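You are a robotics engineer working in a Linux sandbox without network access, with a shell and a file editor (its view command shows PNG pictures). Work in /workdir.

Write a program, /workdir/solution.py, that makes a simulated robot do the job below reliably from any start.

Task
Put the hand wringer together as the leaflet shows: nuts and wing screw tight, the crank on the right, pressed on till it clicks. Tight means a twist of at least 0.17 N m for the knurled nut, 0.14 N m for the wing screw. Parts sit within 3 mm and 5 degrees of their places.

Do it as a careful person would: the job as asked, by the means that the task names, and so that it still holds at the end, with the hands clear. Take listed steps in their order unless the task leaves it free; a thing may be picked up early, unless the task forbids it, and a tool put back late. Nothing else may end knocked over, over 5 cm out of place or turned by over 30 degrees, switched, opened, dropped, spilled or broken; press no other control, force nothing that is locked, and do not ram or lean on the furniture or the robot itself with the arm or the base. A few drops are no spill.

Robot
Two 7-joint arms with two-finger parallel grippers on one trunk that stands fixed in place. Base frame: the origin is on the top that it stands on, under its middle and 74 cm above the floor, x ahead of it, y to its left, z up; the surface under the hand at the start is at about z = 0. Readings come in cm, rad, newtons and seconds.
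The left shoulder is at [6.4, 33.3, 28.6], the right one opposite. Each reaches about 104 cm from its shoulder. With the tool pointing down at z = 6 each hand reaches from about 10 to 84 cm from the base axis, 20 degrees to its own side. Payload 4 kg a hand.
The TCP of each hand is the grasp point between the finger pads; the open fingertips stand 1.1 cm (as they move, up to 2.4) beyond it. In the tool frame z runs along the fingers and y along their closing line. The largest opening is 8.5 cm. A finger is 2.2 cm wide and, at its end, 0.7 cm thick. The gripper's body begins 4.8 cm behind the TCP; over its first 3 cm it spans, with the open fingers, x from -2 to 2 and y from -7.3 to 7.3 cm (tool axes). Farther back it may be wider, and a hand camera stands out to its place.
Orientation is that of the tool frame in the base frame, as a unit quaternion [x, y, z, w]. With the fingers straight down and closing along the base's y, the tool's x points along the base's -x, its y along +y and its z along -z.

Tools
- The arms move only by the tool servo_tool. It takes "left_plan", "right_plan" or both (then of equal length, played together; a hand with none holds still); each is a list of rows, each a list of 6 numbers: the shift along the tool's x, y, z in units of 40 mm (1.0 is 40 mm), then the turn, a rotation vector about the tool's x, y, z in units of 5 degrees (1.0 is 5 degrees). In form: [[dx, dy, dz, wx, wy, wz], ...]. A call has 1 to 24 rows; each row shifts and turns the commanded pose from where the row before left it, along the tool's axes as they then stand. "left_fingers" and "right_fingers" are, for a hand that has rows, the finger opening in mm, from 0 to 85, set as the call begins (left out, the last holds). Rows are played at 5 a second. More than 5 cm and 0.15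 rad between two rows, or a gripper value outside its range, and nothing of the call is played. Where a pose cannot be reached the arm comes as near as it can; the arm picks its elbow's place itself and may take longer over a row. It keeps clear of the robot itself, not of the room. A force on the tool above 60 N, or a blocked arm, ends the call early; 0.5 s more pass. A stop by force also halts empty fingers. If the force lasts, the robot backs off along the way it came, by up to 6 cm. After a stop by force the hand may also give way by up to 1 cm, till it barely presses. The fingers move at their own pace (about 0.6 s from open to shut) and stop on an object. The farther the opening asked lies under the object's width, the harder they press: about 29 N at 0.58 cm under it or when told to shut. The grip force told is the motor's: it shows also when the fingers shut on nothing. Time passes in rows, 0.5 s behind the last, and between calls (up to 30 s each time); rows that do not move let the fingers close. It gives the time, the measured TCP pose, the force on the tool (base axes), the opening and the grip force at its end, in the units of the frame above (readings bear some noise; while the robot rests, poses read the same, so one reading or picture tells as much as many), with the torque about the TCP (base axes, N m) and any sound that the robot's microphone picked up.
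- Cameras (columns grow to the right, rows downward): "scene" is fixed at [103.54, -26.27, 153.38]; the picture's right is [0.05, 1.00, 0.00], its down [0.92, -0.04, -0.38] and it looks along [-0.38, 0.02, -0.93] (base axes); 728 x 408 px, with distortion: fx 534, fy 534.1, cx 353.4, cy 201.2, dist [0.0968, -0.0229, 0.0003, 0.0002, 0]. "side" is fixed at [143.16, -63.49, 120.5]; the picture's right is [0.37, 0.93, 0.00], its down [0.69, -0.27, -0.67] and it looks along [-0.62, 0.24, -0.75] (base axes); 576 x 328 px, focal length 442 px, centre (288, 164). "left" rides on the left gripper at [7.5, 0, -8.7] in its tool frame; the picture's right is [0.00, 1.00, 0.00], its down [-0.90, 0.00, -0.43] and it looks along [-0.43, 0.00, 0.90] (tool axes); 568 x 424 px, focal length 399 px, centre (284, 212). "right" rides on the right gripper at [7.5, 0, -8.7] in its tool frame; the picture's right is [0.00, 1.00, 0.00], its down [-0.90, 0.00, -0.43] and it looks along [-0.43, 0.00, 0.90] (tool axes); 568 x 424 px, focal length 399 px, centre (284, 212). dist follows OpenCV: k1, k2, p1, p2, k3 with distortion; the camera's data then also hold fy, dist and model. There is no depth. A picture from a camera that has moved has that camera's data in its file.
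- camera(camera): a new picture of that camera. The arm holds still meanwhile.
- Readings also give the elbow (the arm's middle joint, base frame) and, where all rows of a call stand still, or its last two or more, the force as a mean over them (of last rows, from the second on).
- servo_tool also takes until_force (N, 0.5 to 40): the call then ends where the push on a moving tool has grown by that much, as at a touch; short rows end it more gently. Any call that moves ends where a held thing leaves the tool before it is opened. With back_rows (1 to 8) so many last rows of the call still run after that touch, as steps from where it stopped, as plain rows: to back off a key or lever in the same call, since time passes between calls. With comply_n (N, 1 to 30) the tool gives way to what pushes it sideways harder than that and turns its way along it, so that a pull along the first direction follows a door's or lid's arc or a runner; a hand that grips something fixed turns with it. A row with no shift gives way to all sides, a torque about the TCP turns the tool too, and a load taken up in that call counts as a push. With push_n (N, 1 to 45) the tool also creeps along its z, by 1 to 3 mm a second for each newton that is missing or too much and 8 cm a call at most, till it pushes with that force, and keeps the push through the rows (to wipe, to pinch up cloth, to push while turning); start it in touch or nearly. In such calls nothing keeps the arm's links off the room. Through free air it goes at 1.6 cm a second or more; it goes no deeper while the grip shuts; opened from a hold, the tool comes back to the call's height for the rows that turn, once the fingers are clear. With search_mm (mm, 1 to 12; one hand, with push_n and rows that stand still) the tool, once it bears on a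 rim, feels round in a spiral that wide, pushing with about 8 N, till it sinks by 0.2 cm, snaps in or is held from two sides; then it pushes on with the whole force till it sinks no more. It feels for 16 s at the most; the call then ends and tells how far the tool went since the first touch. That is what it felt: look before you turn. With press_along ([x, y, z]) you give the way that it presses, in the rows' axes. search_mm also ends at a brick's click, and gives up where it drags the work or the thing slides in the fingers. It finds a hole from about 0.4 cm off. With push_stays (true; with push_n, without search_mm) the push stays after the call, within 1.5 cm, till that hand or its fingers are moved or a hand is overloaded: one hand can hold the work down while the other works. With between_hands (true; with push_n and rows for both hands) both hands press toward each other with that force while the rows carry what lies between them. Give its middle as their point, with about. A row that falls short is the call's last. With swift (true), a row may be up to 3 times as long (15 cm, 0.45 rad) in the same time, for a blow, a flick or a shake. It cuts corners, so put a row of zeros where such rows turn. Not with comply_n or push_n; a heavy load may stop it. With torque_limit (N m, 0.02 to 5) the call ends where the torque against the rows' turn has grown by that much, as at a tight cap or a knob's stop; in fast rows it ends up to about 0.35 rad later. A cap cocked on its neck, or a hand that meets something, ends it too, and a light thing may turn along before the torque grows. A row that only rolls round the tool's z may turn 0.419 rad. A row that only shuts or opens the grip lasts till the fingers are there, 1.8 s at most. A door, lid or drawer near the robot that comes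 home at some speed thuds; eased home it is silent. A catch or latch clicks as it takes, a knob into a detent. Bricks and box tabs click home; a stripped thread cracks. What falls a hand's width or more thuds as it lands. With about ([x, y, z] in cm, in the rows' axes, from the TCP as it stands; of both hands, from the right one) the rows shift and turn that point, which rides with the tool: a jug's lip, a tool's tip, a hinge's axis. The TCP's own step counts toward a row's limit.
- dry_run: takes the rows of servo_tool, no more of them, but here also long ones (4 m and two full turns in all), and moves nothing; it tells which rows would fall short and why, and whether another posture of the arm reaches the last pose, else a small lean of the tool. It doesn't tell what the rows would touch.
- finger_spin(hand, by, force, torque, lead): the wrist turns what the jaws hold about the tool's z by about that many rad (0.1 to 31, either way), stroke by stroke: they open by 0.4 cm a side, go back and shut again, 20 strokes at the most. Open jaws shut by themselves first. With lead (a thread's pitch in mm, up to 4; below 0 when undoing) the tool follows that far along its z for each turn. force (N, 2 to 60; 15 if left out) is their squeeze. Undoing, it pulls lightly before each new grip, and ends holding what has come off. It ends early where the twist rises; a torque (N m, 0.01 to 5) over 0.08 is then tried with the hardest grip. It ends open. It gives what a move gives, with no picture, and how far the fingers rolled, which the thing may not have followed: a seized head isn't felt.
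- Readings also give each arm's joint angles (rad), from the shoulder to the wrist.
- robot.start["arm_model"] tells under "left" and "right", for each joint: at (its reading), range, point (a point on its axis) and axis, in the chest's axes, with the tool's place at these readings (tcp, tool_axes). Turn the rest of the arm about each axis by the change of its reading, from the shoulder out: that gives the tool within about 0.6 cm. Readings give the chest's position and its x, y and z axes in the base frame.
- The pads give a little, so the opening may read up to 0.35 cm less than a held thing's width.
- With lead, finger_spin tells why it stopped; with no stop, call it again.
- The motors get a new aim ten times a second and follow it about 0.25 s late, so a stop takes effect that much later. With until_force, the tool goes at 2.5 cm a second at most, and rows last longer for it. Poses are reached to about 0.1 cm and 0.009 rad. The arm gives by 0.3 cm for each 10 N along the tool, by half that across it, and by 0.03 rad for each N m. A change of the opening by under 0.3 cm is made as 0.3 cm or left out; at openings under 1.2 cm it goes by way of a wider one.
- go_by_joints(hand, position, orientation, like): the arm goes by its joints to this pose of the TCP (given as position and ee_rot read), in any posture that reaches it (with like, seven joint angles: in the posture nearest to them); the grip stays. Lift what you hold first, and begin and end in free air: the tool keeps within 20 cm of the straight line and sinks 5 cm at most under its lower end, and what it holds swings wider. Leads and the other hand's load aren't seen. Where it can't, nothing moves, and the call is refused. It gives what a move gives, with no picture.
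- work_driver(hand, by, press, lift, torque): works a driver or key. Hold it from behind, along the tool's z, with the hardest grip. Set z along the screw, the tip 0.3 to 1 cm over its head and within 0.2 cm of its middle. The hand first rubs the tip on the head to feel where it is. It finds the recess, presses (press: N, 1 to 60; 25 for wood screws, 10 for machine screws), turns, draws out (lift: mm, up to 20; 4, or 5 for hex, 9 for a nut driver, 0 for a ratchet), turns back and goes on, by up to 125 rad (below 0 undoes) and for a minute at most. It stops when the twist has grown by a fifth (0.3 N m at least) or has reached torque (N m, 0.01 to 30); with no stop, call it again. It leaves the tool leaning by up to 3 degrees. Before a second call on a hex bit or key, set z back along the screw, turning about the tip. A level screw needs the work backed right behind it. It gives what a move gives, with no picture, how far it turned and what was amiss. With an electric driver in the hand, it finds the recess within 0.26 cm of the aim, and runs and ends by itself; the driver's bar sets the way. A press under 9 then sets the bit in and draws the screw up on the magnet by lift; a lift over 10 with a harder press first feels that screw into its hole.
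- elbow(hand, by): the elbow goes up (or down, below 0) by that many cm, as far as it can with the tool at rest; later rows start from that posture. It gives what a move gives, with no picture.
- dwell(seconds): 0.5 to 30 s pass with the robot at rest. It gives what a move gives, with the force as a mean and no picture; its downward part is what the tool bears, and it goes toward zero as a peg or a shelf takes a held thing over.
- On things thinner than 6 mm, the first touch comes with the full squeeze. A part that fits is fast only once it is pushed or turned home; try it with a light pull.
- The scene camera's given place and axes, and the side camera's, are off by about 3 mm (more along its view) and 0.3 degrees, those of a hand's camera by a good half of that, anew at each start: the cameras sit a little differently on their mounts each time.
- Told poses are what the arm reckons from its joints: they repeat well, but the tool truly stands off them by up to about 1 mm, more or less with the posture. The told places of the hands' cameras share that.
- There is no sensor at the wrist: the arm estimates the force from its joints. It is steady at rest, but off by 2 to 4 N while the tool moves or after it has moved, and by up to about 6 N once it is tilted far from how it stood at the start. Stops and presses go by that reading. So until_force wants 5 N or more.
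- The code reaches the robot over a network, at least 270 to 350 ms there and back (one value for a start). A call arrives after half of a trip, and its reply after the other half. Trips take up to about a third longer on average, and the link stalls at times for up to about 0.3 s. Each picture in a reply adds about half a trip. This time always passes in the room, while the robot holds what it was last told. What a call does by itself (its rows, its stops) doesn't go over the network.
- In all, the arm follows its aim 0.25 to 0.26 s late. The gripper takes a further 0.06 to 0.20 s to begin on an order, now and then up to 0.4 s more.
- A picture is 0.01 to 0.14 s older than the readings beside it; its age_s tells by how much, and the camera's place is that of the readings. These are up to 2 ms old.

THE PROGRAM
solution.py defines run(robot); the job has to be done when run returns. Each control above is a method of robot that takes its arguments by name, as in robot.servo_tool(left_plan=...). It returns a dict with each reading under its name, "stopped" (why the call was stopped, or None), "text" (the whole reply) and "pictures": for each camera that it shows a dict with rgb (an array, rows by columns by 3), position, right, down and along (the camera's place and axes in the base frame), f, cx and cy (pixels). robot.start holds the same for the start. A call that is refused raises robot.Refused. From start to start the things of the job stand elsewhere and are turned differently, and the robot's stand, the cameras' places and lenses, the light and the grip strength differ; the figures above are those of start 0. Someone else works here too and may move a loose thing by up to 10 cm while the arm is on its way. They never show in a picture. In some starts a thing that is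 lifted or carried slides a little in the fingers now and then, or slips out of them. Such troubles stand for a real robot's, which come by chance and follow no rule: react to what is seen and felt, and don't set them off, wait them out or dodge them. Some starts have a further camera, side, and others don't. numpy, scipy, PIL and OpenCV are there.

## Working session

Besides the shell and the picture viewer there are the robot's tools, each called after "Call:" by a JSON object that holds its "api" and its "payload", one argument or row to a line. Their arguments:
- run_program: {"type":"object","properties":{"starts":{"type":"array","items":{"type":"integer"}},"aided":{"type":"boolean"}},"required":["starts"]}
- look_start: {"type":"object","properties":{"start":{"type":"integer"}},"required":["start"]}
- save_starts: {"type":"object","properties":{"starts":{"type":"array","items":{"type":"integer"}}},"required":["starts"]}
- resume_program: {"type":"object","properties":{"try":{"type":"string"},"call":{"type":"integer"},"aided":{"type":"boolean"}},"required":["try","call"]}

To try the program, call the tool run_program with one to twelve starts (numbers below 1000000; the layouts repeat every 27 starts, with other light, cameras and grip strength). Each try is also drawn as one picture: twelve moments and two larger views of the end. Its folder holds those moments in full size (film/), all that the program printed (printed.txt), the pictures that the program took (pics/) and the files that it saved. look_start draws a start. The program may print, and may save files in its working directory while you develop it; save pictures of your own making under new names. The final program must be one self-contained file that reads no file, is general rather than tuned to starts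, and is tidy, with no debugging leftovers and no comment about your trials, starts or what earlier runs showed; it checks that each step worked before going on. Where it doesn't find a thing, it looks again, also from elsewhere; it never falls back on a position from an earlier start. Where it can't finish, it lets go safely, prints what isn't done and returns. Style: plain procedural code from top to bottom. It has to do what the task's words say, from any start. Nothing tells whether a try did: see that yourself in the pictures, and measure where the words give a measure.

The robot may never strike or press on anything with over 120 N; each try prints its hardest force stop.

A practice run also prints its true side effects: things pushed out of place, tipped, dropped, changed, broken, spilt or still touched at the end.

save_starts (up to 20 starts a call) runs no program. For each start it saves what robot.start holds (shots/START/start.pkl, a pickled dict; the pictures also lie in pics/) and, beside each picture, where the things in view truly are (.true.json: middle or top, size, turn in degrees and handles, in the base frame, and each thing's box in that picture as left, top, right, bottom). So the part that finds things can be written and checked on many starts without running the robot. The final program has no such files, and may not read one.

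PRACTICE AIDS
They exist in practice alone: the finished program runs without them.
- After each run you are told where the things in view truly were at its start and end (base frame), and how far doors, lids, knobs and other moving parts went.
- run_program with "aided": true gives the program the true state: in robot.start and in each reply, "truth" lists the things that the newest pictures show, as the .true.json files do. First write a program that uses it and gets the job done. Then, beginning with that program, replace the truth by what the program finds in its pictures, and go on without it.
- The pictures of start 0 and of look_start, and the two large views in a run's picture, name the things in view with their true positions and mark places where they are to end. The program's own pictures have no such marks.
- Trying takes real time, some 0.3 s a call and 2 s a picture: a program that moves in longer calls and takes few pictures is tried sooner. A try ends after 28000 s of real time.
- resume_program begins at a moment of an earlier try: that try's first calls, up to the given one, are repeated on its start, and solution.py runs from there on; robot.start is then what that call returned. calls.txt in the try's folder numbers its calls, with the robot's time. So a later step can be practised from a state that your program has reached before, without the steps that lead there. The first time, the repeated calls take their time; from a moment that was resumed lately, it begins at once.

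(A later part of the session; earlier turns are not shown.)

```bash
cd /workdir; cat src/c_seeing.py src/e_knowing.py
```

```text
# ---------------------------------------------------------------- finding shapes in pictures

# hue from and to (degrees), least and most saturation, least and most brightness (the table's is 1)
COLOURS = {'green': (95, 175, .2, 1, .1, 2), 'red': (345, 374, .4, 1, .15, 2), 'blue': (195, 240, .2, 1, .1, 2),
           'orange': (14, 37, .5, 1, .25, 2), 'brass': (30, 62, .42, 1, .15, 2), 'wood': (22, 56, .17, .75, .4, 2),
           'black': (0, 360, 0, 1, 0, .5), 'pale': (0, 360, 0, .22, .45, 9)}


def view_of(shot, bodies):
    """A picture without its distortion, its camera, and the bodies of the robot that stand in it."""
    rgb, focal, centre = shot['rgb'], shot['f'], np.array([shot['cx'], shot['cy']]) - .5
    if 'dist' in shot:
        lens = np.array([[focal, 0, centre[0]], [0, shot.get('fy', focal), centre[1]], [0, 0, 1]])
        grid = cv2.initUndistortRectifyMap(lens, np.array(shot['dist']), None, np.c_[lens[:, 0], (0, focal, 0), lens[:, 2]],
                                           rgb.shape[1::-1], cv2.CV_32FC1)
        rgb = cv2.remap(rgb, *grid, cv2.INTER_CUBIC, borderMode=cv2.BORDER_REPLICATE)
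    image = cv2.GaussianBlur(rgb.astype(np.float32), (0, 0), .7)
    pixels = image[::3, ::3].reshape(-1, 3)
    grey = pixels[(np.ptp(pixels, axis=1) < .25 * pixels.max(1)) & (pixels.max(1) > 70)]
    white = np.median(grey, 0) if len(grey) > 200 else np.full(3, 180.)
    change = np.hypot(*[np.linalg.norm(np.gradient(image, axis=axis), axis=2) for axis in (0, 1)])
    axes = Rotation.from_matrix(np.array([shot['right'], shot['down'], shot['along']]).T).as_matrix()
    hsv = cv2.cvtColor(image / np.float32(white), cv2.COLOR_RGB2HSV)
    grain = max(2., 2 * np.median(change[image.min(2) < 245]))
    corners = cv2.cornerMinEigenVal(hsv[..., 2], 3) > .0003
    window = (int(8 * focal / max(shot['position'][2], 20)),) * 2
    printed = cv2.blur(np.float32(corners & (hsv[..., 1] < .3) & (hsv[..., 2] > .6)), window) > .17
    return Record(image=image, hsv=hsv, grain=grain, printed=printed, focal=focal, centre=centre,
                  size=np.array(rgb.shape[1::-1]), T=pose(shot['position'], axes), bodies=bodies)


def project(view, points):
    seen = apply(inv(view.T), points)
    return seen[:, :2] / np.maximum(seen[:, 2:], .1) * view.focal + view.centre


def on_level(view, pixels, z):
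    rays = np.c_[(pixels - view.centre) / view.focal, np.ones(len(pixels))] @ view.T[:3, :3].T
    return view.T[:3, 3] + rays * (z - view.T[2, 3]) / np.minimum(rays[:, 2:], -.05)


def in_sight(view, points, others=()):
    pixels = project(view, points)
    seen = ((pixels > 4) & (pixels < view.size - 5)).all(1)
    seen[seen] = ~hidden(points[seen], view.T[:3, 3], view.bodies + list(others))
    return seen


def coloured(view, colour, pixels):
    columns, rows = np.round(pixels).astype(int).T
    if colour == 'print':
        return view.printed[rows, columns]
    first, last, *limits = COLOURS[colour]
    hue, saturation, value = view.hsv[rows, columns].T
    return (((hue - first) % 360 <= last - first) & (saturation >= limits[0]) & (saturation <= limits[1])
            & (value >= limits[2]) & (value <= limits[3]))


def facing(form, eye):
    """The edge points that make an outline or a sharp edge toward the eye."""
    one, other = ((eye - form.points) * form.ones).sum(1), ((eye - form.points) * form.others).sum(1)
    return np.flatnonzero((one * other < 0) | (form.sharp & (one > 0) & (other > 0)))


def outline(view, form, T, others):
    some = facing(form, apply(inv(T), view.T[:3, 3]))
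    return some[in_sight(view, apply(T, form.points[some]), [(form, T)] + list(others))]


def nearest_edges(view, form, T, some, reach):
    """For each edge point: the way across its edge in the picture, how far off an edge shows, and how clearly."""
    pixels = project(view, apply(T, form.points[some]))
    along = unit(project(view, apply(T, form.points[some] + .01 * form.tangents[some])) - pixels)
    across = np.c_[along[:, 1], -along[:, 0]]
    steps = np.arange(-np.ceil(reach) - 1, np.ceil(reach) + 1.1, .5)
    lines = [cv2.remap(view.image, np.float32((pixels + side * along)[:, None] + steps[:, None] * across[:, None]),
                       None, cv2.INTER_LINEAR, borderMode=cv2.BORDER_REPLICATE) for side in (-1.5, 0, 1.5)]
    change = np.linalg.norm(sum(lines)[:, 2:] - sum(lines)[:, :-2], axis=2) / 3
    askew = np.linalg.norm(lines[2] - lines[0], axis=2)[:, 2:-2] / 3
    before, peak, after, steps = change[:, :-2], change[:, 1:-1], change[:, 2:], steps[2:-2]
    clear = np.where((peak > before) & (peak >= after) & (peak > view.grain) & (askew < .6 * peak), peak, 0)
    best = np.arange(len(some)), (clear / (clear + 12) * np.exp(-.5 * (steps / reach) ** 2)).argmax(1)
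    offsets = steps[best[1]] + .25 * (before - after)[best] / np.minimum((before + after - 2 * peak)[best], -1e-6)
    return across, np.where(clear[best] > 0, offsets, 0), clear[best] / (clear[best] + 8)


def pixels_per_cm(view, form, T):
    return view.focal / np.linalg.norm(apply(T, form.middle) - view.T[:3, 3])


def fit(form, T, views, slack, others=(), reach=.5, pivot=None):
    """Moves a shape onto its edges in the views. slack: how far it may be off along and about the pivot's axes."""
    pivot = T if pivot is None else pivot
    stiffness, step = np.diag(1 / np.maximum(slack, 1e-3) ** 2), np.zeros(6)

    def placed(change):
        return pivot @ twist(change) @ inv(pivot) @ T

    for stage, share in enumerate((1, .7, .45, .25, .12, 0)):
        if stage % 3 == 0:
            outlines = [(view, outline(view, form, placed(step), others)) for view in views]
        rows = []
        for view, some in outlines:
            if len(some) > 3:
                span = max(1.5, share * reach * pixels_per_cm(view, form, T))
                across, offsets, weights = nearest_edges(view, form, placed(step), some, span)
                at = np.array([(project(view, apply(placed(step + nudge), form.points[some])) * across).sum(1)
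                               for nudge in np.r_[np.zeros((1, 6)), np.eye(6) * .01]])
                rows.append(np.c_[(at[1:] - at[0]).T / .01, offsets, weights * min(1, 9 / np.sqrt(len(some))),
                                  np.full(len(some), span)])
        if not rows:
            break
        slopes, (offsets, weights, spans) = np.concatenate(rows)[:, :6], np.concatenate(rows)[:, 6:].T
        change = np.zeros(6)
        for width in (1, .5, .3):
            trusted = slopes.T * (weights ** 2 / (1 + ((offsets - slopes @ change) / (width * spans)) ** 2))
            change = np.linalg.solve(trusted @ slopes + stiffness, trusted @ offsets - stiffness @ step)
        step = step + change
    return placed(step)


def support(form, T, views, others=(), colour=None):
    """How well the views bear a shape out, from 0 to 1, and how much of its outline they have in sight."""
    found, tinted, in_view = [], [], 0.
    for view in views:
        some = outline(view, form, T, others)
        if len(some) > 3:
            span = 1 + .03 * pixels_per_cm(view, form, T)
            _, offsets, weights = nearest_edges(view, form, T, some, span)
            found += list((weights > 0) & (np.abs(offsets) < span))
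            in_view = max(in_view, len(some) / len(facing(form, apply(inv(T), view.T[:3, 3]))))
            if colour:
                points = apply(T, form.inner)
                tinted += list(coloured(view, colour, project(view, points[in_sight(view, points, others)])))
    if not found:
        return 0., 0.
    return np.mean(found) * (min(1., np.mean(tinted) / .75) if len(tinted) > 5 else 1.), in_view


def edge_pixels(view):
    """The edges of a picture: pixels, and the way they run."""
    slopes = [np.int16(cv2.Sobel(view.image, cv2.CV_32F, *order)) for order in ((1, 0), (0, 1))]
    rows, columns = np.nonzero(cv2.Canny(*slopes, 5 * view.grain, 8 * view.grain, L2gradient=True))
    dx, dy = (slope[rows, columns].astype(float) for slope in slopes)
    channel = np.arange(len(rows)), (dx ** 2 + dy ** 2).argmax(1)
    return np.c_[columns, rows].astype(float), unit(np.c_[-dy[channel], dx[channel]])


def candidates(sort, rest, views, centre, span, others, count):
    """The likeliest poses of a shape that rests so, within span of the centre, by its level edges and its colour."""
    form = sort.form
    cell = float(np.clip(form.radius / 20, .16, .35))
    some = facing(form, apply(inv(rest), (0, 0, 1000)))
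    some = some[~hidden(form.points[some], apply(inv(rest), (0, 0, 1000)), [(form, np.eye(4))])]
    tangents = form.tangents[some] @ rest[:3, :3].T
    level = np.random.default_rng(0).permutation(np.flatnonzero(np.abs(tangents[:, 2]) < .3))[:90]
    edges, ways = apply(rest, form.points[some][level]), bearing_of(tangents[level].T)
    inner = apply(rest, form.inner[:0 if sort.colour == 'pale' else 24])
    points, layer = np.r_[edges, inner], max(1.5, form.radius / 6)
    heights = np.r_[np.round(edges[:, 2] * 2) / 2, np.round(inner[:, 2] / layer) * layer]
    border = int(np.linalg.norm(points[:, :2], axis=1).max() / cell) + 2
    inside = 2 * int(span / cell) + 1
    size, corner = inside + 2 * border, np.array(centre[:2]) - (inside // 2 + border) * cell
    grid = corner + cell * np.indices((size, size)).reshape(2, -1).T
    coarse = corner + 4 * cell * (np.indices((size // 4 + 1,) * 2).reshape(2, -1).T + .5)
    maps = {}
    for z in set(heights):
        hits, looks = np.zeros((13, size, size), np.uint8), np.zeros((size, size), np.uint8)
        for view in views:
            seen = in_sight(view, np.c_[coarse, np.full(len(coarse), z)], others).reshape(size // 4 + 1, -1)
            seen = seen.repeat(4, 0).repeat(4, 1)[:size, :size]
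            looks += seen
            if z in heights[:len(edges)]:
                if not hasattr(view, 'edges'):
                    view.edges = edge_pixels(view)
                spots = on_level(view, view.edges[0], z)
                runs = bearing_of((on_level(view, view.edges[0] + view.edges[1], z) - spots).T) / 15
                i, j = np.round((spots[:, :2] - corner) / cell).astype(int).T
                keep = (i >= 0) & (j >= 0) & (i < size) & (j < size)
                marks = np.zeros((12, size, size), np.uint8)
                for side in (-.5, .5):
                    marks[np.round(runs[keep] + side).astype(int) % 12, i[keep], j[keep]] = 1
                hits[:12] += np.array([cv2.dilate(mark, np.ones((3, 3))) for mark in marks]) * seen
            if z in heights[len(edges):]:
                pixels = project(view, np.c_[grid[seen.ravel()], np.full(seen.sum(), z)])
                hits[12][seen] += coloured(view, sort.colour, np.clip(pixels, 0, view.size - 1))
        maps[z] = np.uint8((hits + np.float32(.1)) / (looks + np.float32(.3)) * 40)
    turns = sort.turns if rest[2, 2] > .99 else 1
    yaws = np.arange(0, 360 / turns, np.degrees(1.5 / (border - 2))) if turns else [0.]
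    best, best_yaw = np.zeros((inside, inside), np.uint16), np.zeros((inside, inside))
    for yaw in yaws:
        score = np.zeros((inside, inside), np.uint16)
        cues = np.r_[np.round((ways + yaw) / 15).astype(int) % 12, np.full(len(inner), 12)]
        cells = np.round(apply(turn(z=yaw), points)[:, :2] / cell).astype(int) + border
        for (i, j), z, cue in zip(cells, heights, cues):
            score += maps[z][cue, i:i + inside, j:j + inside] * np.uint8(3 if cue == 12 else 1)
        best_yaw[score > best] = yaw
        best = np.maximum(best, score)
    poses = []
    for _ in range(count):
        i, j = np.unravel_index(best.argmax(), best.shape)
        poses.append(shift(*(corner + cell * (np.array([i, j]) + border))) @ turn(z=best_yaw[i, j]) @ rest)
        clear = int(min(1.5, form.radius) / cell)
        best[max(0, i - clear):i + clear + 1, max(0, j - clear):j + clear + 1] = 0
    return poses


ON_TABLE = (1, 1, .02, .1, .1, 15)


def settled(sort, T, views, others, reach=.5, slack=ON_TABLE):
    """A resting shape fitted to the views: its support, how much of it is in sight, and its pose."""
    T = fit(sort.form, T, views, slack, others, reach, pose(apply(T, sort.form.middle)))
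    return *support(sort.form, T, views, others, sort.colour), T


# ---------------------------------------------------------------- finding the things

def add_thing(name, T=None):
    W.things.append(Record(name=name, sort=KINDS[name], T=T, fixed=not KINDS[name].holds, grip=None, astray=False))
    return W.things[-1]


def calibrate(hand, shot):
    """Finds how the camera sits on its mount, from the open fingers' pads in its picture."""
    view, y = view_of(shot, []), width(hand) / 2
    pads = shape(mirrored([finger(y, y + .155, 1.09, 1.09), finger(y + .155, y + .665, 1.09)], 'y'), spacing=.12)
    x, inner = pads.points[:, 0], np.abs(pads.points[:, 1]) < y + .01
    keep = np.where(inner, (pads.points[:, 2] > -2.4) & (x < .8), x > .95)
    pads = Record(**{**vars(pads), **{name: getattr(pads, name)[keep] for name in ('points', 'tangents', 'ones', 'others', 'sharp')}})
    view.T = CAMERA
    T = np.eye(4)
    for reach in (.45, .25):
        T = fit(pads, T, [view], (.17, .17, .25, .1, .1, .1), reach=reach, pivot=CAMERA)
    W.mount[hand] = inv(T) @ CAMERA
    W.lens = dict(focal=view.focal, centre=view.centre, size=view.size)


def begin(robot):
    W.robot, W.reply, W.model = robot, robot.start, robot.start['arm_model']
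    W.things, W.missed, W.frame = [], [], None
    for hand in HANDS:
        W.shoulder[hand] = np.array([*W.model[hand]['point'][0][:2], 0]) + W.reply['chest position']
        W.held[hand] = None
        calibrate(hand, robot.start['pictures'][hand])


def patch(x, y, half_x, half_y):
    """Points on the table round a place given in the wringer's axes."""
    return apply(W.frame.T, box(np.linspace(x - half_x, x + half_x, 7), np.linspace(y - half_y, y + half_y, 5), (1.,)))



def middle_of(thing):
    return apply(thing.T, thing.sort.form.middle)


def search(thing, views, centre, span, rests=None, reach=.5, count=5):
    """The best place for a thing within span of the centre, and its support."""
    sort, others, best = thing.sort, bodies(thing), (0., None)
    for rest in rests or sort.ready:
        for T in candidates(sort, rest, views, centre, span, others, count):
            for way in (0, 180) if sort.mark else (0,):
                score, in_view, found = settled(sort, T @ turn(z=way), views, others, reach)
                if sort.mark:
                    score *= .6 + .5 * support(sort.mark, found, views, others)[0]
                if score > best[0] and in_view > .6 and overlap((sort.form, found), others) < .12:
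                    best = score, found
    return best


def find_frame(views):
    """Finds the wringer's frame and the leaflet, which stands behind it."""
    W.frame, leaflet = add_thing('frame'), add_thing('leaflet')
    score, W.frame.T = search(W.frame, views[-1:], (45, -15), 70, reach=1.2)
    if score < .3:
        raise Stuck('the frame is not to be seen')
    find_leaflet(leaflet, views, W.frame.T[:2, 3], 55)
    if apply(inv(W.frame.T), middle_of(leaflet))[1] < 0:
        W.frame.T = W.frame.T @ turn(z=180)


def find_leaflet(leaflet, views, centre, span):
    others = bodies(leaflet)
    found = [settled(leaflet.sort, T, views, others, 2.5)
             for T in candidates(leaflet.sort, leaflet.sort.ready[0], views, centre, span, others, 10)]
    found = [one for one in found if apply(inv(one[2]), W.frame.T[:3, 3])[1] < 0 and one[1] > .4]
    if not found:
        raise Stuck('the leaflet is not to be seen')
    leaflet.T = max(found, key=lambda one: one[0])[2]
    log('leaflet', max(found, key=lambda one: one[0])[:2], _loc(leaflet.T))


def nearer_hand(point):
    return min(HANDS, key=lambda hand: abs(np.linalg.norm((point - W.shoulder[hand])[:2]) - 45))


def look_round(places, distance, **options):
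    """Pictures of the table at places in the wringer's axes, each by the hand that is better placed for it."""
    views, leaflet = [], W.things[1]
    for hand in HANDS:
        for place in places:
            points = patch(*place)
            points = points[apply(inv(leaflet.T), points)[:, 1] < -1]
            if len(points) > 3 and hand == nearer_hand(points.mean(0)):
                park(other_hand(hand))
                if look(hand, points, distance, [] if any(place[:2]) else [W.frame], **options):
                    views.append(picture(hand))
    return views


SURVEY = [(x, y, 16, 10) for x, y in ((0, 0), (0, 15), (-30, 6), (-30, -17), (0, -19), (30, -19), (32, 0), (32, 15))] \
    + [(18, 12, 8, 6)]


def take_stock(views):
    for thing in W.things:
        if thing.T is None:
            score, T = search(thing, views, W.frame.T[:2, 3], 58)
            log('found', thing.name, round(score, 2), _loc(T) if T is not None else None)
            if score > .52:
                thing.T = T
                if 'roller' in thing.name:
                    add_thing('cradle', shift(z=-T[2, 3]) @ T)
                if thing.name == 'wing screw':
                    add_thing('holder', shift(z=-T[2, 3]) @ T)


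def survey():
    """Finds the frame and all the parts."""
    views = [view_of(shot, robot_bodies()) for shot in W.robot.start['pictures'].values()]
    for hand in ('left', 'right'):
        unfold(hand)
    views.append(picture('scene'))
    find_frame(views)
    close = look_round(SURVEY, 40)
    for reach in (1.2, .4):
        W.frame.T = settled(W.frame.sort, W.frame.T, [view for view in close if view.camera == 'right'], [], reach)[2]
    log('frame', _dv.fmt(W.frame.T))
    find_leaflet(W.things[1], views + close, W.things[1].T[:2, 3], 25)
    for name, sort in KINDS.items():
        for _ in range((name in PAIRS) + 1 if sort.holds else 0):
            add_thing(name)
    take_stock(close)
    if any(thing.T is None for thing in W.things):
        take_stock(close + look_round([(x + 5, y - 4, 12, 8) for x, y, _, _ in SURVEY], 32, leans=(20, 40)))
    missing = [thing.name for thing in W.things if thing.T is None]
    if missing:
        raise Stuck('not found: ' + ', '.join(missing))



def find_again(thing, views):
    """Looks for a thing that is not where it was: in the views at hand, from above, and then further round."""
    last, thing.astray = middle_of(thing), True
    x, y, _ = apply(inv(W.frame.T), last)
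    for places, span in (((), 12), ([(x, y, 12, 12)], 15),
                         ([(x + dx, y + dy, 12, 9) for dx in (-12, 12) for dy in (-9, 9)], 28), (SURVEY, 80)):
        views = views + look_round(places, 36)
        score, T = search(thing, views, last, span, count=3 + span // 8)
        log('again', thing.name, span, round(score, 2), _loc(T) if T is not None else None)
        if score > .55:
            thing.T, thing.astray = T, False
            return
    raise Stuck(f'the {thing.name} is nowhere to be seen')


def check_round(thing, view):
    """Refits a thing and its neighbours to a close view. False if any of them had gone from its place."""
    gone = []
    for one in loose():
        if one is thing or gap(body_of(thing), [body_of(one)], 7) < 7:
            score, in_view, T = settled(one.sort, one.T, [view], bodies(one), slack=(.3, .3, .02, .1, .1, 3))
            log('  check', one.name, round(score, 2), round(in_view, 2), steps_of(inv(one.T) @ T).round(2))
            if score > .4 and (one is thing or in_view > .8):
                one.T = T
            elif score < (.4 if one is thing else .2) and in_view > (.2 if one is thing else .6):
                gone.append(one)
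    for one in gone:
        find_again(one, [view])
    return not gone
```

```bash
cd /workdir; cat src/d_moving.py src/f_planning.py
```

```text
# ---------------------------------------------------------------- the robot

# What the program knows: the last reply, where the cameras sit, what the hands hold, and the things.
W = Record(robot=None, reply=None, shoulder={}, mount={}, held={}, missed=[], things=[], frame=None)


def other_hand(hand):
    return HANDS[1 - HANDS.index(hand)]


def tool(hand):
    return pose(W.reply[hand + '_position'], Rotation.from_quat(W.reply[hand + '_ee_rot']).as_matrix())


def width(hand):
    return W.reply[hand + '_width']


def call(control, **arguments):
    W.reply = {**W.reply, **getattr(W.robot, control)(**arguments)}
    return W.reply


def arm_bodies(hand):
    joints = [W.shoulder[hand] * (1, 1, 0), W.shoulder[hand], np.array(W.reply[hand + '_elbow']),
              apply(tool(hand), (0, 0, -WRIST))]
    return [(LIMB, pose(start + unit(end - start) * along) @ aligned(end - start))
            for start, end in zip(joints, joints[1:]) for along in np.linspace(0, np.linalg.norm(end - start) - 12, 3)]


def robot_bodies():
    return [(TRUNK, np.eye(4))] + [body for hand in HANDS for body in arm_bodies(hand) + [hand_at(width(hand), tool(hand))]]


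def body_of(thing):
    return thing.sort.form, thing.T


def bodies(*but):
    """The things whose places are known."""
    return [body_of(thing) for thing in W.things if thing.T is not None and not thing.astray and not any(thing is one for one in but)]


def obstacles(hand, *but):
    far = other_hand(hand)
    return (bodies(W.held[hand], *but) + [(TRUNK, np.eye(4)), hand_at(width(far), tool(far))]
            + arm_bodies(far) + arm_bodies(hand)[:3])


def picture(camera):
    shot = call('camera', camera=camera)['pictures'][camera]
    view = view_of(shot, robot_bodies())
    view.camera = camera
    if camera in HANDS:
        view.tool = view.T @ inv(CAMERA)
        view.T = view.tool @ W.mount[camera]
    return view


def reaches(hand, T):
    """Whether the arm takes these tool poses at ease, with its elbow up, and has not missed them before."""
    x, z = T[..., :3, 0], T[..., :3, 2]
    wrist = T[..., :3, 3] - WRIST * z
    line = unit(wrist - W.shoulder[hand])
    length = dot(line, wrist - W.shoulder[hand])
    cosine = np.clip((FOREARM ** 2 + length ** 2 - UPPER_ARM ** 2) / (2 * FOREARM * length), -1, 1)
    forearm = line * cosine - unit((0, 0, 1) - line * line[..., 2:]) * np.sqrt(1 - cosine ** 2)
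    bend = dot(forearm, z)
    downward = dot(unit(z - forearm * bend), unit(forearm * forearm[..., 2:] - (0, 0, 1)))
    easy = ((25.5 < length) & (length < 72.7) & (-.41 < bend) & (bend < .96) & (downward > -.3)
            & (dot(unit(forearm - z * bend), x) > -.87) & (dot(wrist[..., :2], wrist[..., :2]) > 10.5 ** 2))[..., 0]
    for which, missed in W.missed:
        if which == hand:
            easy = easy & (np.abs((T - missed) * (1, 1, 1, .05)).max((-2, -1)) > .14)
    return easy


def twisted(hand, T):
    """How far round the wrist is rolled in these tool poses, from 0 to 1."""
    return (1 - dot(unit(T[..., :2, 3] - W.shoulder[hand][:2]), unit(T[..., :2, 0]))[..., 0]) / 2


def to_polar(hand, T):
    """A tool pose as azimuth about the arm's base, radius, height, lean (two angles) and roll."""
    offset = T[:2, 3] - W.shoulder[hand][:2]
    local = turn(z=-bearing_of(offset)) @ T
    lean = aligned(-local[:3, 2])
    return np.r_[bearing_of(offset), np.linalg.norm(offset), T[2, 3], steps_of(lean)[3:5],
                 bearing_of((inv(lean) @ local)[:3, 0])]


def from_polar(hand, place):
    azimuth, radius, height, lean_x, lean_y, roll = place
    return (shift(*W.shoulder[hand][:2]) @ turn(z=azimuth) @ shift(radius, 0, height) @ turn(lean_x, lean_y)
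            @ turn(z=roll) @ DOWN)


def straight(start, end, step=3.5):
    """The poses of a straight move, a row apart."""
    change = steps_of(inv(start) @ end)
    count = int(max(np.linalg.norm(change[:3]) / step, np.linalg.norm(change[3:]) / min(8, 5 * step)) + .999) or 1
    return [start @ twist(change * (i + 1) / count) for i in range(count)]


def swung(hand, start, end, step=4.4):
    """The poses of a move round the arm's own base, between two polar places."""
    change = np.abs(end - start)
    length = np.linalg.norm([np.radians(change[0]) * max(start[1], end[1]), change[1], change[2]])
    count = int(max(length / step, (abs(end[0] - start[0] + end[5] - start[5]) + change[3] + change[4]
                                   + change[0] * np.radians(np.abs(np.r_[start[3:5], end[3:5]]).max())) / 8)) + 1
    return [from_polar(hand, start + (end - start) * (i + 1) / count) for i in range(count)]


def rows_of(start, path):
    return [(steps_of(inv(A) @ B) / (4, 4, 4, 5, 5, 5)).tolist() for A, B in zip([start] + path, path)]


def can_follow(hand, path):
    some = [path[i] for i in sorted(set(np.linspace(len(path) - 1, 0, 24).round().astype(int)))]
    try:
        return 'fall short' not in W.robot.dry_run(**{hand + '_plan': rows_of(tool(hand), some)})['text']
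    except W.robot.Refused:
        return False


def follow_load(hand):
    """Keeps track of the held thing; raises Mishap if it has left the fingers."""
    thing = W.held[hand]
    if thing:
        thing.T = tool(hand) @ thing.grip
        if width(hand) < thing.width - .45 or 'left the tool' in str(W.reply['stopped']):
            thing.grip, thing.astray, W.held[hand] = None, True, None
            raise Mishap(f'the {thing.name} has slipped out of the fingers')


def play(hand, path, opening=None, **options):
    """Moves the tool through the poses, ending with a short row. True if it got to the last."""
    if opening is not None:
        options[hand + '_fingers'] = float(np.clip(opening * 10, 0, 85))
    back = steps_of(inv(path[-1]) @ ([tool(hand)] + path)[-2])
    size = max(np.linalg.norm(back[:3]) / .25, np.linalg.norm(back[3:]) / 1.3)
    if size > 1.9:
        path = path[:-1] + [path[-1] @ twist(back / size), path[-1]]
    rows = rows_of(tool(hand), path)
    for first in range(0, len(path), 24):
        reply = call('servo_tool', **{hand + '_plan': rows[first:first + 24]}, **options)
        follow_load(hand)
        distance, angle = apart(tool(hand), path[first:first + 24][-1])
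        if reply['stopped'] or distance > 1 or angle > 3:
            return False
    return True


def move(hand, T, step=3.5, **options):
    return play(hand, straight(tool(hand), T, step), **options)


def lift(hand, by, step=2):
    return move(hand, shift(z=by) @ tool(hand), step)


def clearance(T, opening, others, load=None, enough=1.):
    """The room that the hand, and the (shape, grip) that it carries, have at this pose."""
    moving = [hand_at(opening, T)] + ([(load[0], T @ load[1])] if load else [])
    return min(min(gap(body, others, enough), apply(body[1], body[0].corners)[:, 2].min() + .2) for body in moving)


def routes(hand, goal, opening):
    """Free ways for the hand from where it is to the goal: plain ones, low before high, and then winding ones."""
    held, ends = W.held[hand], (tool(hand), goal)
    load, others = held and (held.sort.form, held.grip), obstacles(hand)
    rooms = [clearance(T, opening, others, load, 1.5) - .1 for T in ends]
    if rooms[1] < 0:
        return
    start, end = (to_polar(hand, T) for T in ends)
    chance = np.random.default_rng(0)

    def free(a, b):
        for share in chance.permutation(np.linspace(0, 1, 2 * len(swung(hand, a, b)) + 2)[1:]):
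            T = from_polar(hand, a + (b - a) * share)
            need = min([1.3] + [room + .05 * apart(T, one)[0] for room, one in zip(rooms, ends)])
            if clearance(T, opening, others, load, need) < need:
                return False
        return True

    def through(places):
        legs = [swung(hand, a, b, 2.8 if held else 4.4) for a, b in zip(places, places[1:]) if np.abs(a - b).max() > .01]
        return [T for leg in legs for T in leg + leg[-1:]][:-1] or [goal]

    def raised(place, height, wider):
        higher = [np.r_[place[0], place[1] + wider + pull, max(height, place[2]), place[3:]]
                  for pull in sorted(np.arange(-21, 21.5, 1.5), key=abs)]
        return next((one for one in higher if reaches(hand, from_polar(hand, one))), place)

    rounds = [(height, wider) for height in (1, 10, 13, 16) for wider in (0, 6, 12, 18)] if held else []
    for height, wider in [(0, 0)] + rounds + [(height, 0) for height in (12, 20, 28, 34, 40)]:
        places = [start, raised(start, height, wider), raised(end, height, wider), end] if height else [start, end]
        if all(free(a, b) for a, b in zip(places, places[1:])):
            yield through(places)
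    trees = [[start]], [[end]]
    for trial in range(600):
        tree, facing_tree = trees[trial % 2], trees[1 - trial % 2]
        stem = tree[chance.integers(len(tree))]
        place = stem[-1] + chance.uniform() * ((0, 0, 16, 0, 0, 0) + chance.normal(size=6) * (10, 7, 8, 12, 12, 35))
        if place[2] < 48 and abs(place[5]) < 170 and reaches(hand, from_polar(hand, place)) and free(stem[-1], place):
            tree.append(stem + [place])
            other = max(facing_tree, key=lambda way: way[-1][2] + 15 * chance.uniform())
            if free(place, other[-1]):
                yield through((tree[-1] + other[::-1])[::1 - 2 * (trial % 2)])


def travel(hand, goal, opening=None, beyond=()):
    """Takes the hand to the goal through free air, if it can also go on from there to the poses beyond."""
    for path in itertools.islice(routes(hand, goal, max(width(hand), opening or 0)), 3):
        if can_follow(hand, path + list(beyond)):
            if play(hand, path, opening):
                return True
            lift(hand, 2)
            break
    W.missed.append((hand, goal))
    return False


PARKED = {'right': (-40, 29, 42, 0, 0, 0), 'left': (-5, 36, 38, 0, 0, 0)}


def unfold(hand):
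    """Parks an arm in its plain posture, from high in the air."""
    goal, model = from_polar(hand, PARKED[hand]), W.model[hand]
    like = [np.radians(PARKED[hand][0]) * np.sign(model['axis'][0][2]), 0, 0, 1.5, 0, 1.6, 0]
    call('go_by_joints', hand=hand, position=goal[:3, 3].tolist(), like=like,
         orientation=Rotation.from_matrix(goal[:3, :3]).as_quat().tolist())


def park(hand):
    """Takes an arm out of the way; if the other one hems it in, that one first."""
    for rise in (0, 4, 6):
        for which in (hand, other_hand(hand)):
            goal = from_polar(which, PARKED[which])
            if apart(tool(which), goal)[0] < 1 or (not rise or lift(which, rise)) and travel(which, goal):
                if which == hand:
                    return
    raise Stuck(f'the {hand} arm finds no way back')


def crossed(hand, T):
    """Whether the arm would lie across the other one at this tool pose, as seen from above."""
    lines = [np.linspace((W.shoulder[which], wrist), (wrist, end[:3, 3]), 9).reshape(-1, 3)[:, :2]
             for which, end in ((hand, T), (other_hand(hand), tool(other_hand(hand)))) for wrist in [apply(end, (0, 0, -WRIST))]]
    return np.linalg.norm(lines[0][::2, None] - lines[1], axis=2).min() < 13


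def look(hand, points, distance, but=(), leans=(0, 20, 40), seen_from=(), keep_off=()):
    """Brings the hand's camera to where it sees the points best from a new side. True if it got there."""
    middle, others, far = (points.min(0) + points.max(0)) / 2, obstacles(hand) + list(keep_off), other_hand(hand)
    here, options, ranked = to_polar(hand, tool(hand)), [], []
    for lean in leans:
        for way, roll in itertools.product(range(0, 360, 45 if lean else 360), range(0, 360, 30)):
            T = pose(middle) @ turn(z=way) @ turn(y=lean) @ turn(z=roll - way) @ DOWN
            T = T @ pose(-apply(CAMERA, distance * unit((0, -.17, 1))))
            side = unit(apply(T, CAMERA[:3, 3]) - middle)
            if reaches(hand, T) and not crossed(hand, T) and all(side @ unit(eye - middle) < .87 for eye in seen_from):
                options.append((lean / 200 + abs(to_polar(hand, T)[5] - here[5]) / 1500, T))
    screens = bodies(*but) + [(TRUNK, np.eye(4)), hand_at(width(far), tool(far))] + arm_bodies(far) + arm_bodies(hand)[:3]
    for cost, T in sorted(options, key=lambda option: option[0]):
        if len(ranked) > 2 and cost > sorted(option[0] for option in ranked)[2]:
            break
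        if clearance(T, OPEN, others, enough=2) >= 2:
            lens = Record(T=T @ CAMERA, bodies=[hand_at(OPEN, T)], **W.lens)
            ranked.append((cost + 1 - in_sight(lens, points, screens).mean(), T))
    return any(travel(hand, T, OPEN) for _, T in sorted(ranked, key=lambda option: option[0])[:5])



# ---------------------------------------------------------------- choosing holds

UP = np.array([0., 0, 1])


def loose():
    return [thing for thing in W.things if not thing.fixed and thing.T is not None and thing.grip is None]


def alike(sort, T, turns=None):
    """The poses in which a part looks the same as in T."""
    return np.array([T @ turn(z=angle) for angle in np.arange(0, 360, 360 / (turns or sort.turns or 24))])


def standing_obstacles(thing):
    return bodies(thing) + [(TRUNK, np.eye(4))] + arm_bodies('left')[:3] + arm_bodies('right')[:3]


def effort(hand, T, back):
    """What it costs the hand to come to these tool poses from so far back; infinite where it cannot."""
    able = ((T[..., 2, 2] < -.45) & (T[..., 2, :] @ (10, 0, -8.2, 1) > 1)
            & reaches(hand, T) & reaches(hand, pose(back) @ T))
    return np.where(able, twisted(hand, T) + 3 * (1 + T[..., 2, 2]) + (hand == 'left') / 4, np.inf)


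def passes(T, way, distances, opening, others, margin):
    """Whether the hand has this much room at all those distances back from a pose."""
    return all(clearance(pose(way * back) @ T, opening, others, enough=margin) >= margin for back in distances)


def jaw_room(T, wide, body, others, margin):
    """The opening, a little over the body's width, with which the hand can come down to the pose; or None."""
    return next((opening for opening in (wide + 1.4, wide + .8)
                 if passes(T, UP, (0, 1.5, 3, 5, 7), opening, others, margin)
                 and passes(T, UP, (0, 1, 2, 4), opening, [body], .1)), None)


def plans(thing, start, goal):
    """The ways to take a thing from start to the goal in one hold, the better ones first."""
    holds, others, options, rooms = thing.sort.holds, standing_obstacles(thing), [], {}
    takes, ends = start @ thing.sort.poses, goal.poses[:, None] @ thing.sort.poses
    costs = np.array([hold.cost if hold.seats or not goal.seat else np.inf for hold in holds])
    for hand in HANDS:
        cost = costs + effort(hand, takes, 6 * UP) + effort(hand, ends, goal.hover * goal.way)
        options += [(cost[i, k], hand, i, k) for i, k in np.argwhere(cost < np.inf)]
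    for _, hand, i, k in sorted(options):
        wide, end = holds[k].width, tuple(ends[i, k].round(2).flat)
        if end not in rooms and rooms.get(k, True):
            rooms[end] = passes(ends[i, k], goal.way, np.linspace(goal.drop, goal.hover, 4), wide + .8, others, .12)
        if k not in rooms and rooms[end]:
            rooms[k] = jaw_room(takes[k], wide, (thing.sort.form, start), others, .3)
        if rooms.get(k) and rooms[end]:
            yield Record(thing=thing, hand=hand, hold=holds[k], target=goal.poses[i], goal=goal)


def places(thing, rests):
    """Goals on the table for a thing that rests so: with room round them, in reach of both hands, and near it."""
    form, others, chosen = thing.sort.form, standing_obstacles(thing), []
    spots = [W.frame.T @ shift(x, y) for x in np.arange(-40, 44, 3.) for y in np.arange(-24, 15, 3.)]
    spots = [spot for spot in spots if all(31 < np.linalg.norm((spot[:3, 3] - W.shoulder[hand])[:2]) < 68 for hand in HANDS)]
    for spot in sorted(spots, key=lambda spot: apart(spot, thing.T)[0] / 15 - gap((PAD, spot), others, 7)):
        if len(chosen) < 6 and all(apart(spot, one)[0] > 8 for one in chosen):
            chosen.append(spot)
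            for rest in rests:
                for yaw in range(0, 360 // (thing.sort.turns or 8) if rest[2, 2] > .99 else 360, 45):
                    T = spot @ turn(z=yaw) @ shift(*-apply(rest, form.middle)[:2]) @ rest
                    if gap((form, T), others, 1.5) >= 1.5 and apply(inv(W.frame.T) @ T, form.corners)[:, 1].min() > -28:
                        yield Record(poses=alike(thing.sort, T), way=UP, hover=3., drop=0., seat=False)


def as_it_lies(thing):
    return [thing.T] if apply(thing.T, thing.sort.form.corners)[:, 2].min() < .15 else []


def relays(thing, goal):
    """The first of several holds that bring a thing to the goal: it is set upright, or before that on its side."""
    goals = [goal]
    for rests in (thing.sort.rests[:1], thing.sort.rests[1:], as_it_lies(thing)):
        useful = (place for place in places(thing, rests) if any(any(plans(thing, place.poses[0], one)) for one in goals))
        layer = []
        for place in itertools.islice(useful, 10):
            layer.append(place)
            yield from plans(thing, thing.T, place)
        goals = layer or goals


def clearings(thing):
    """Holds that take one of a thing's close neighbours out of the way."""
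    gaps = [(gap(body_of(thing), [body_of(one)], 5), i) for i, one in enumerate(loose()) if one is not thing]
    for one in (loose()[i] for distance, i in sorted(gaps) if distance < 5):
        for place in itertools.islice(places(one, as_it_lies(one)), 6):
            yield from plans(one, one.T, place)
```

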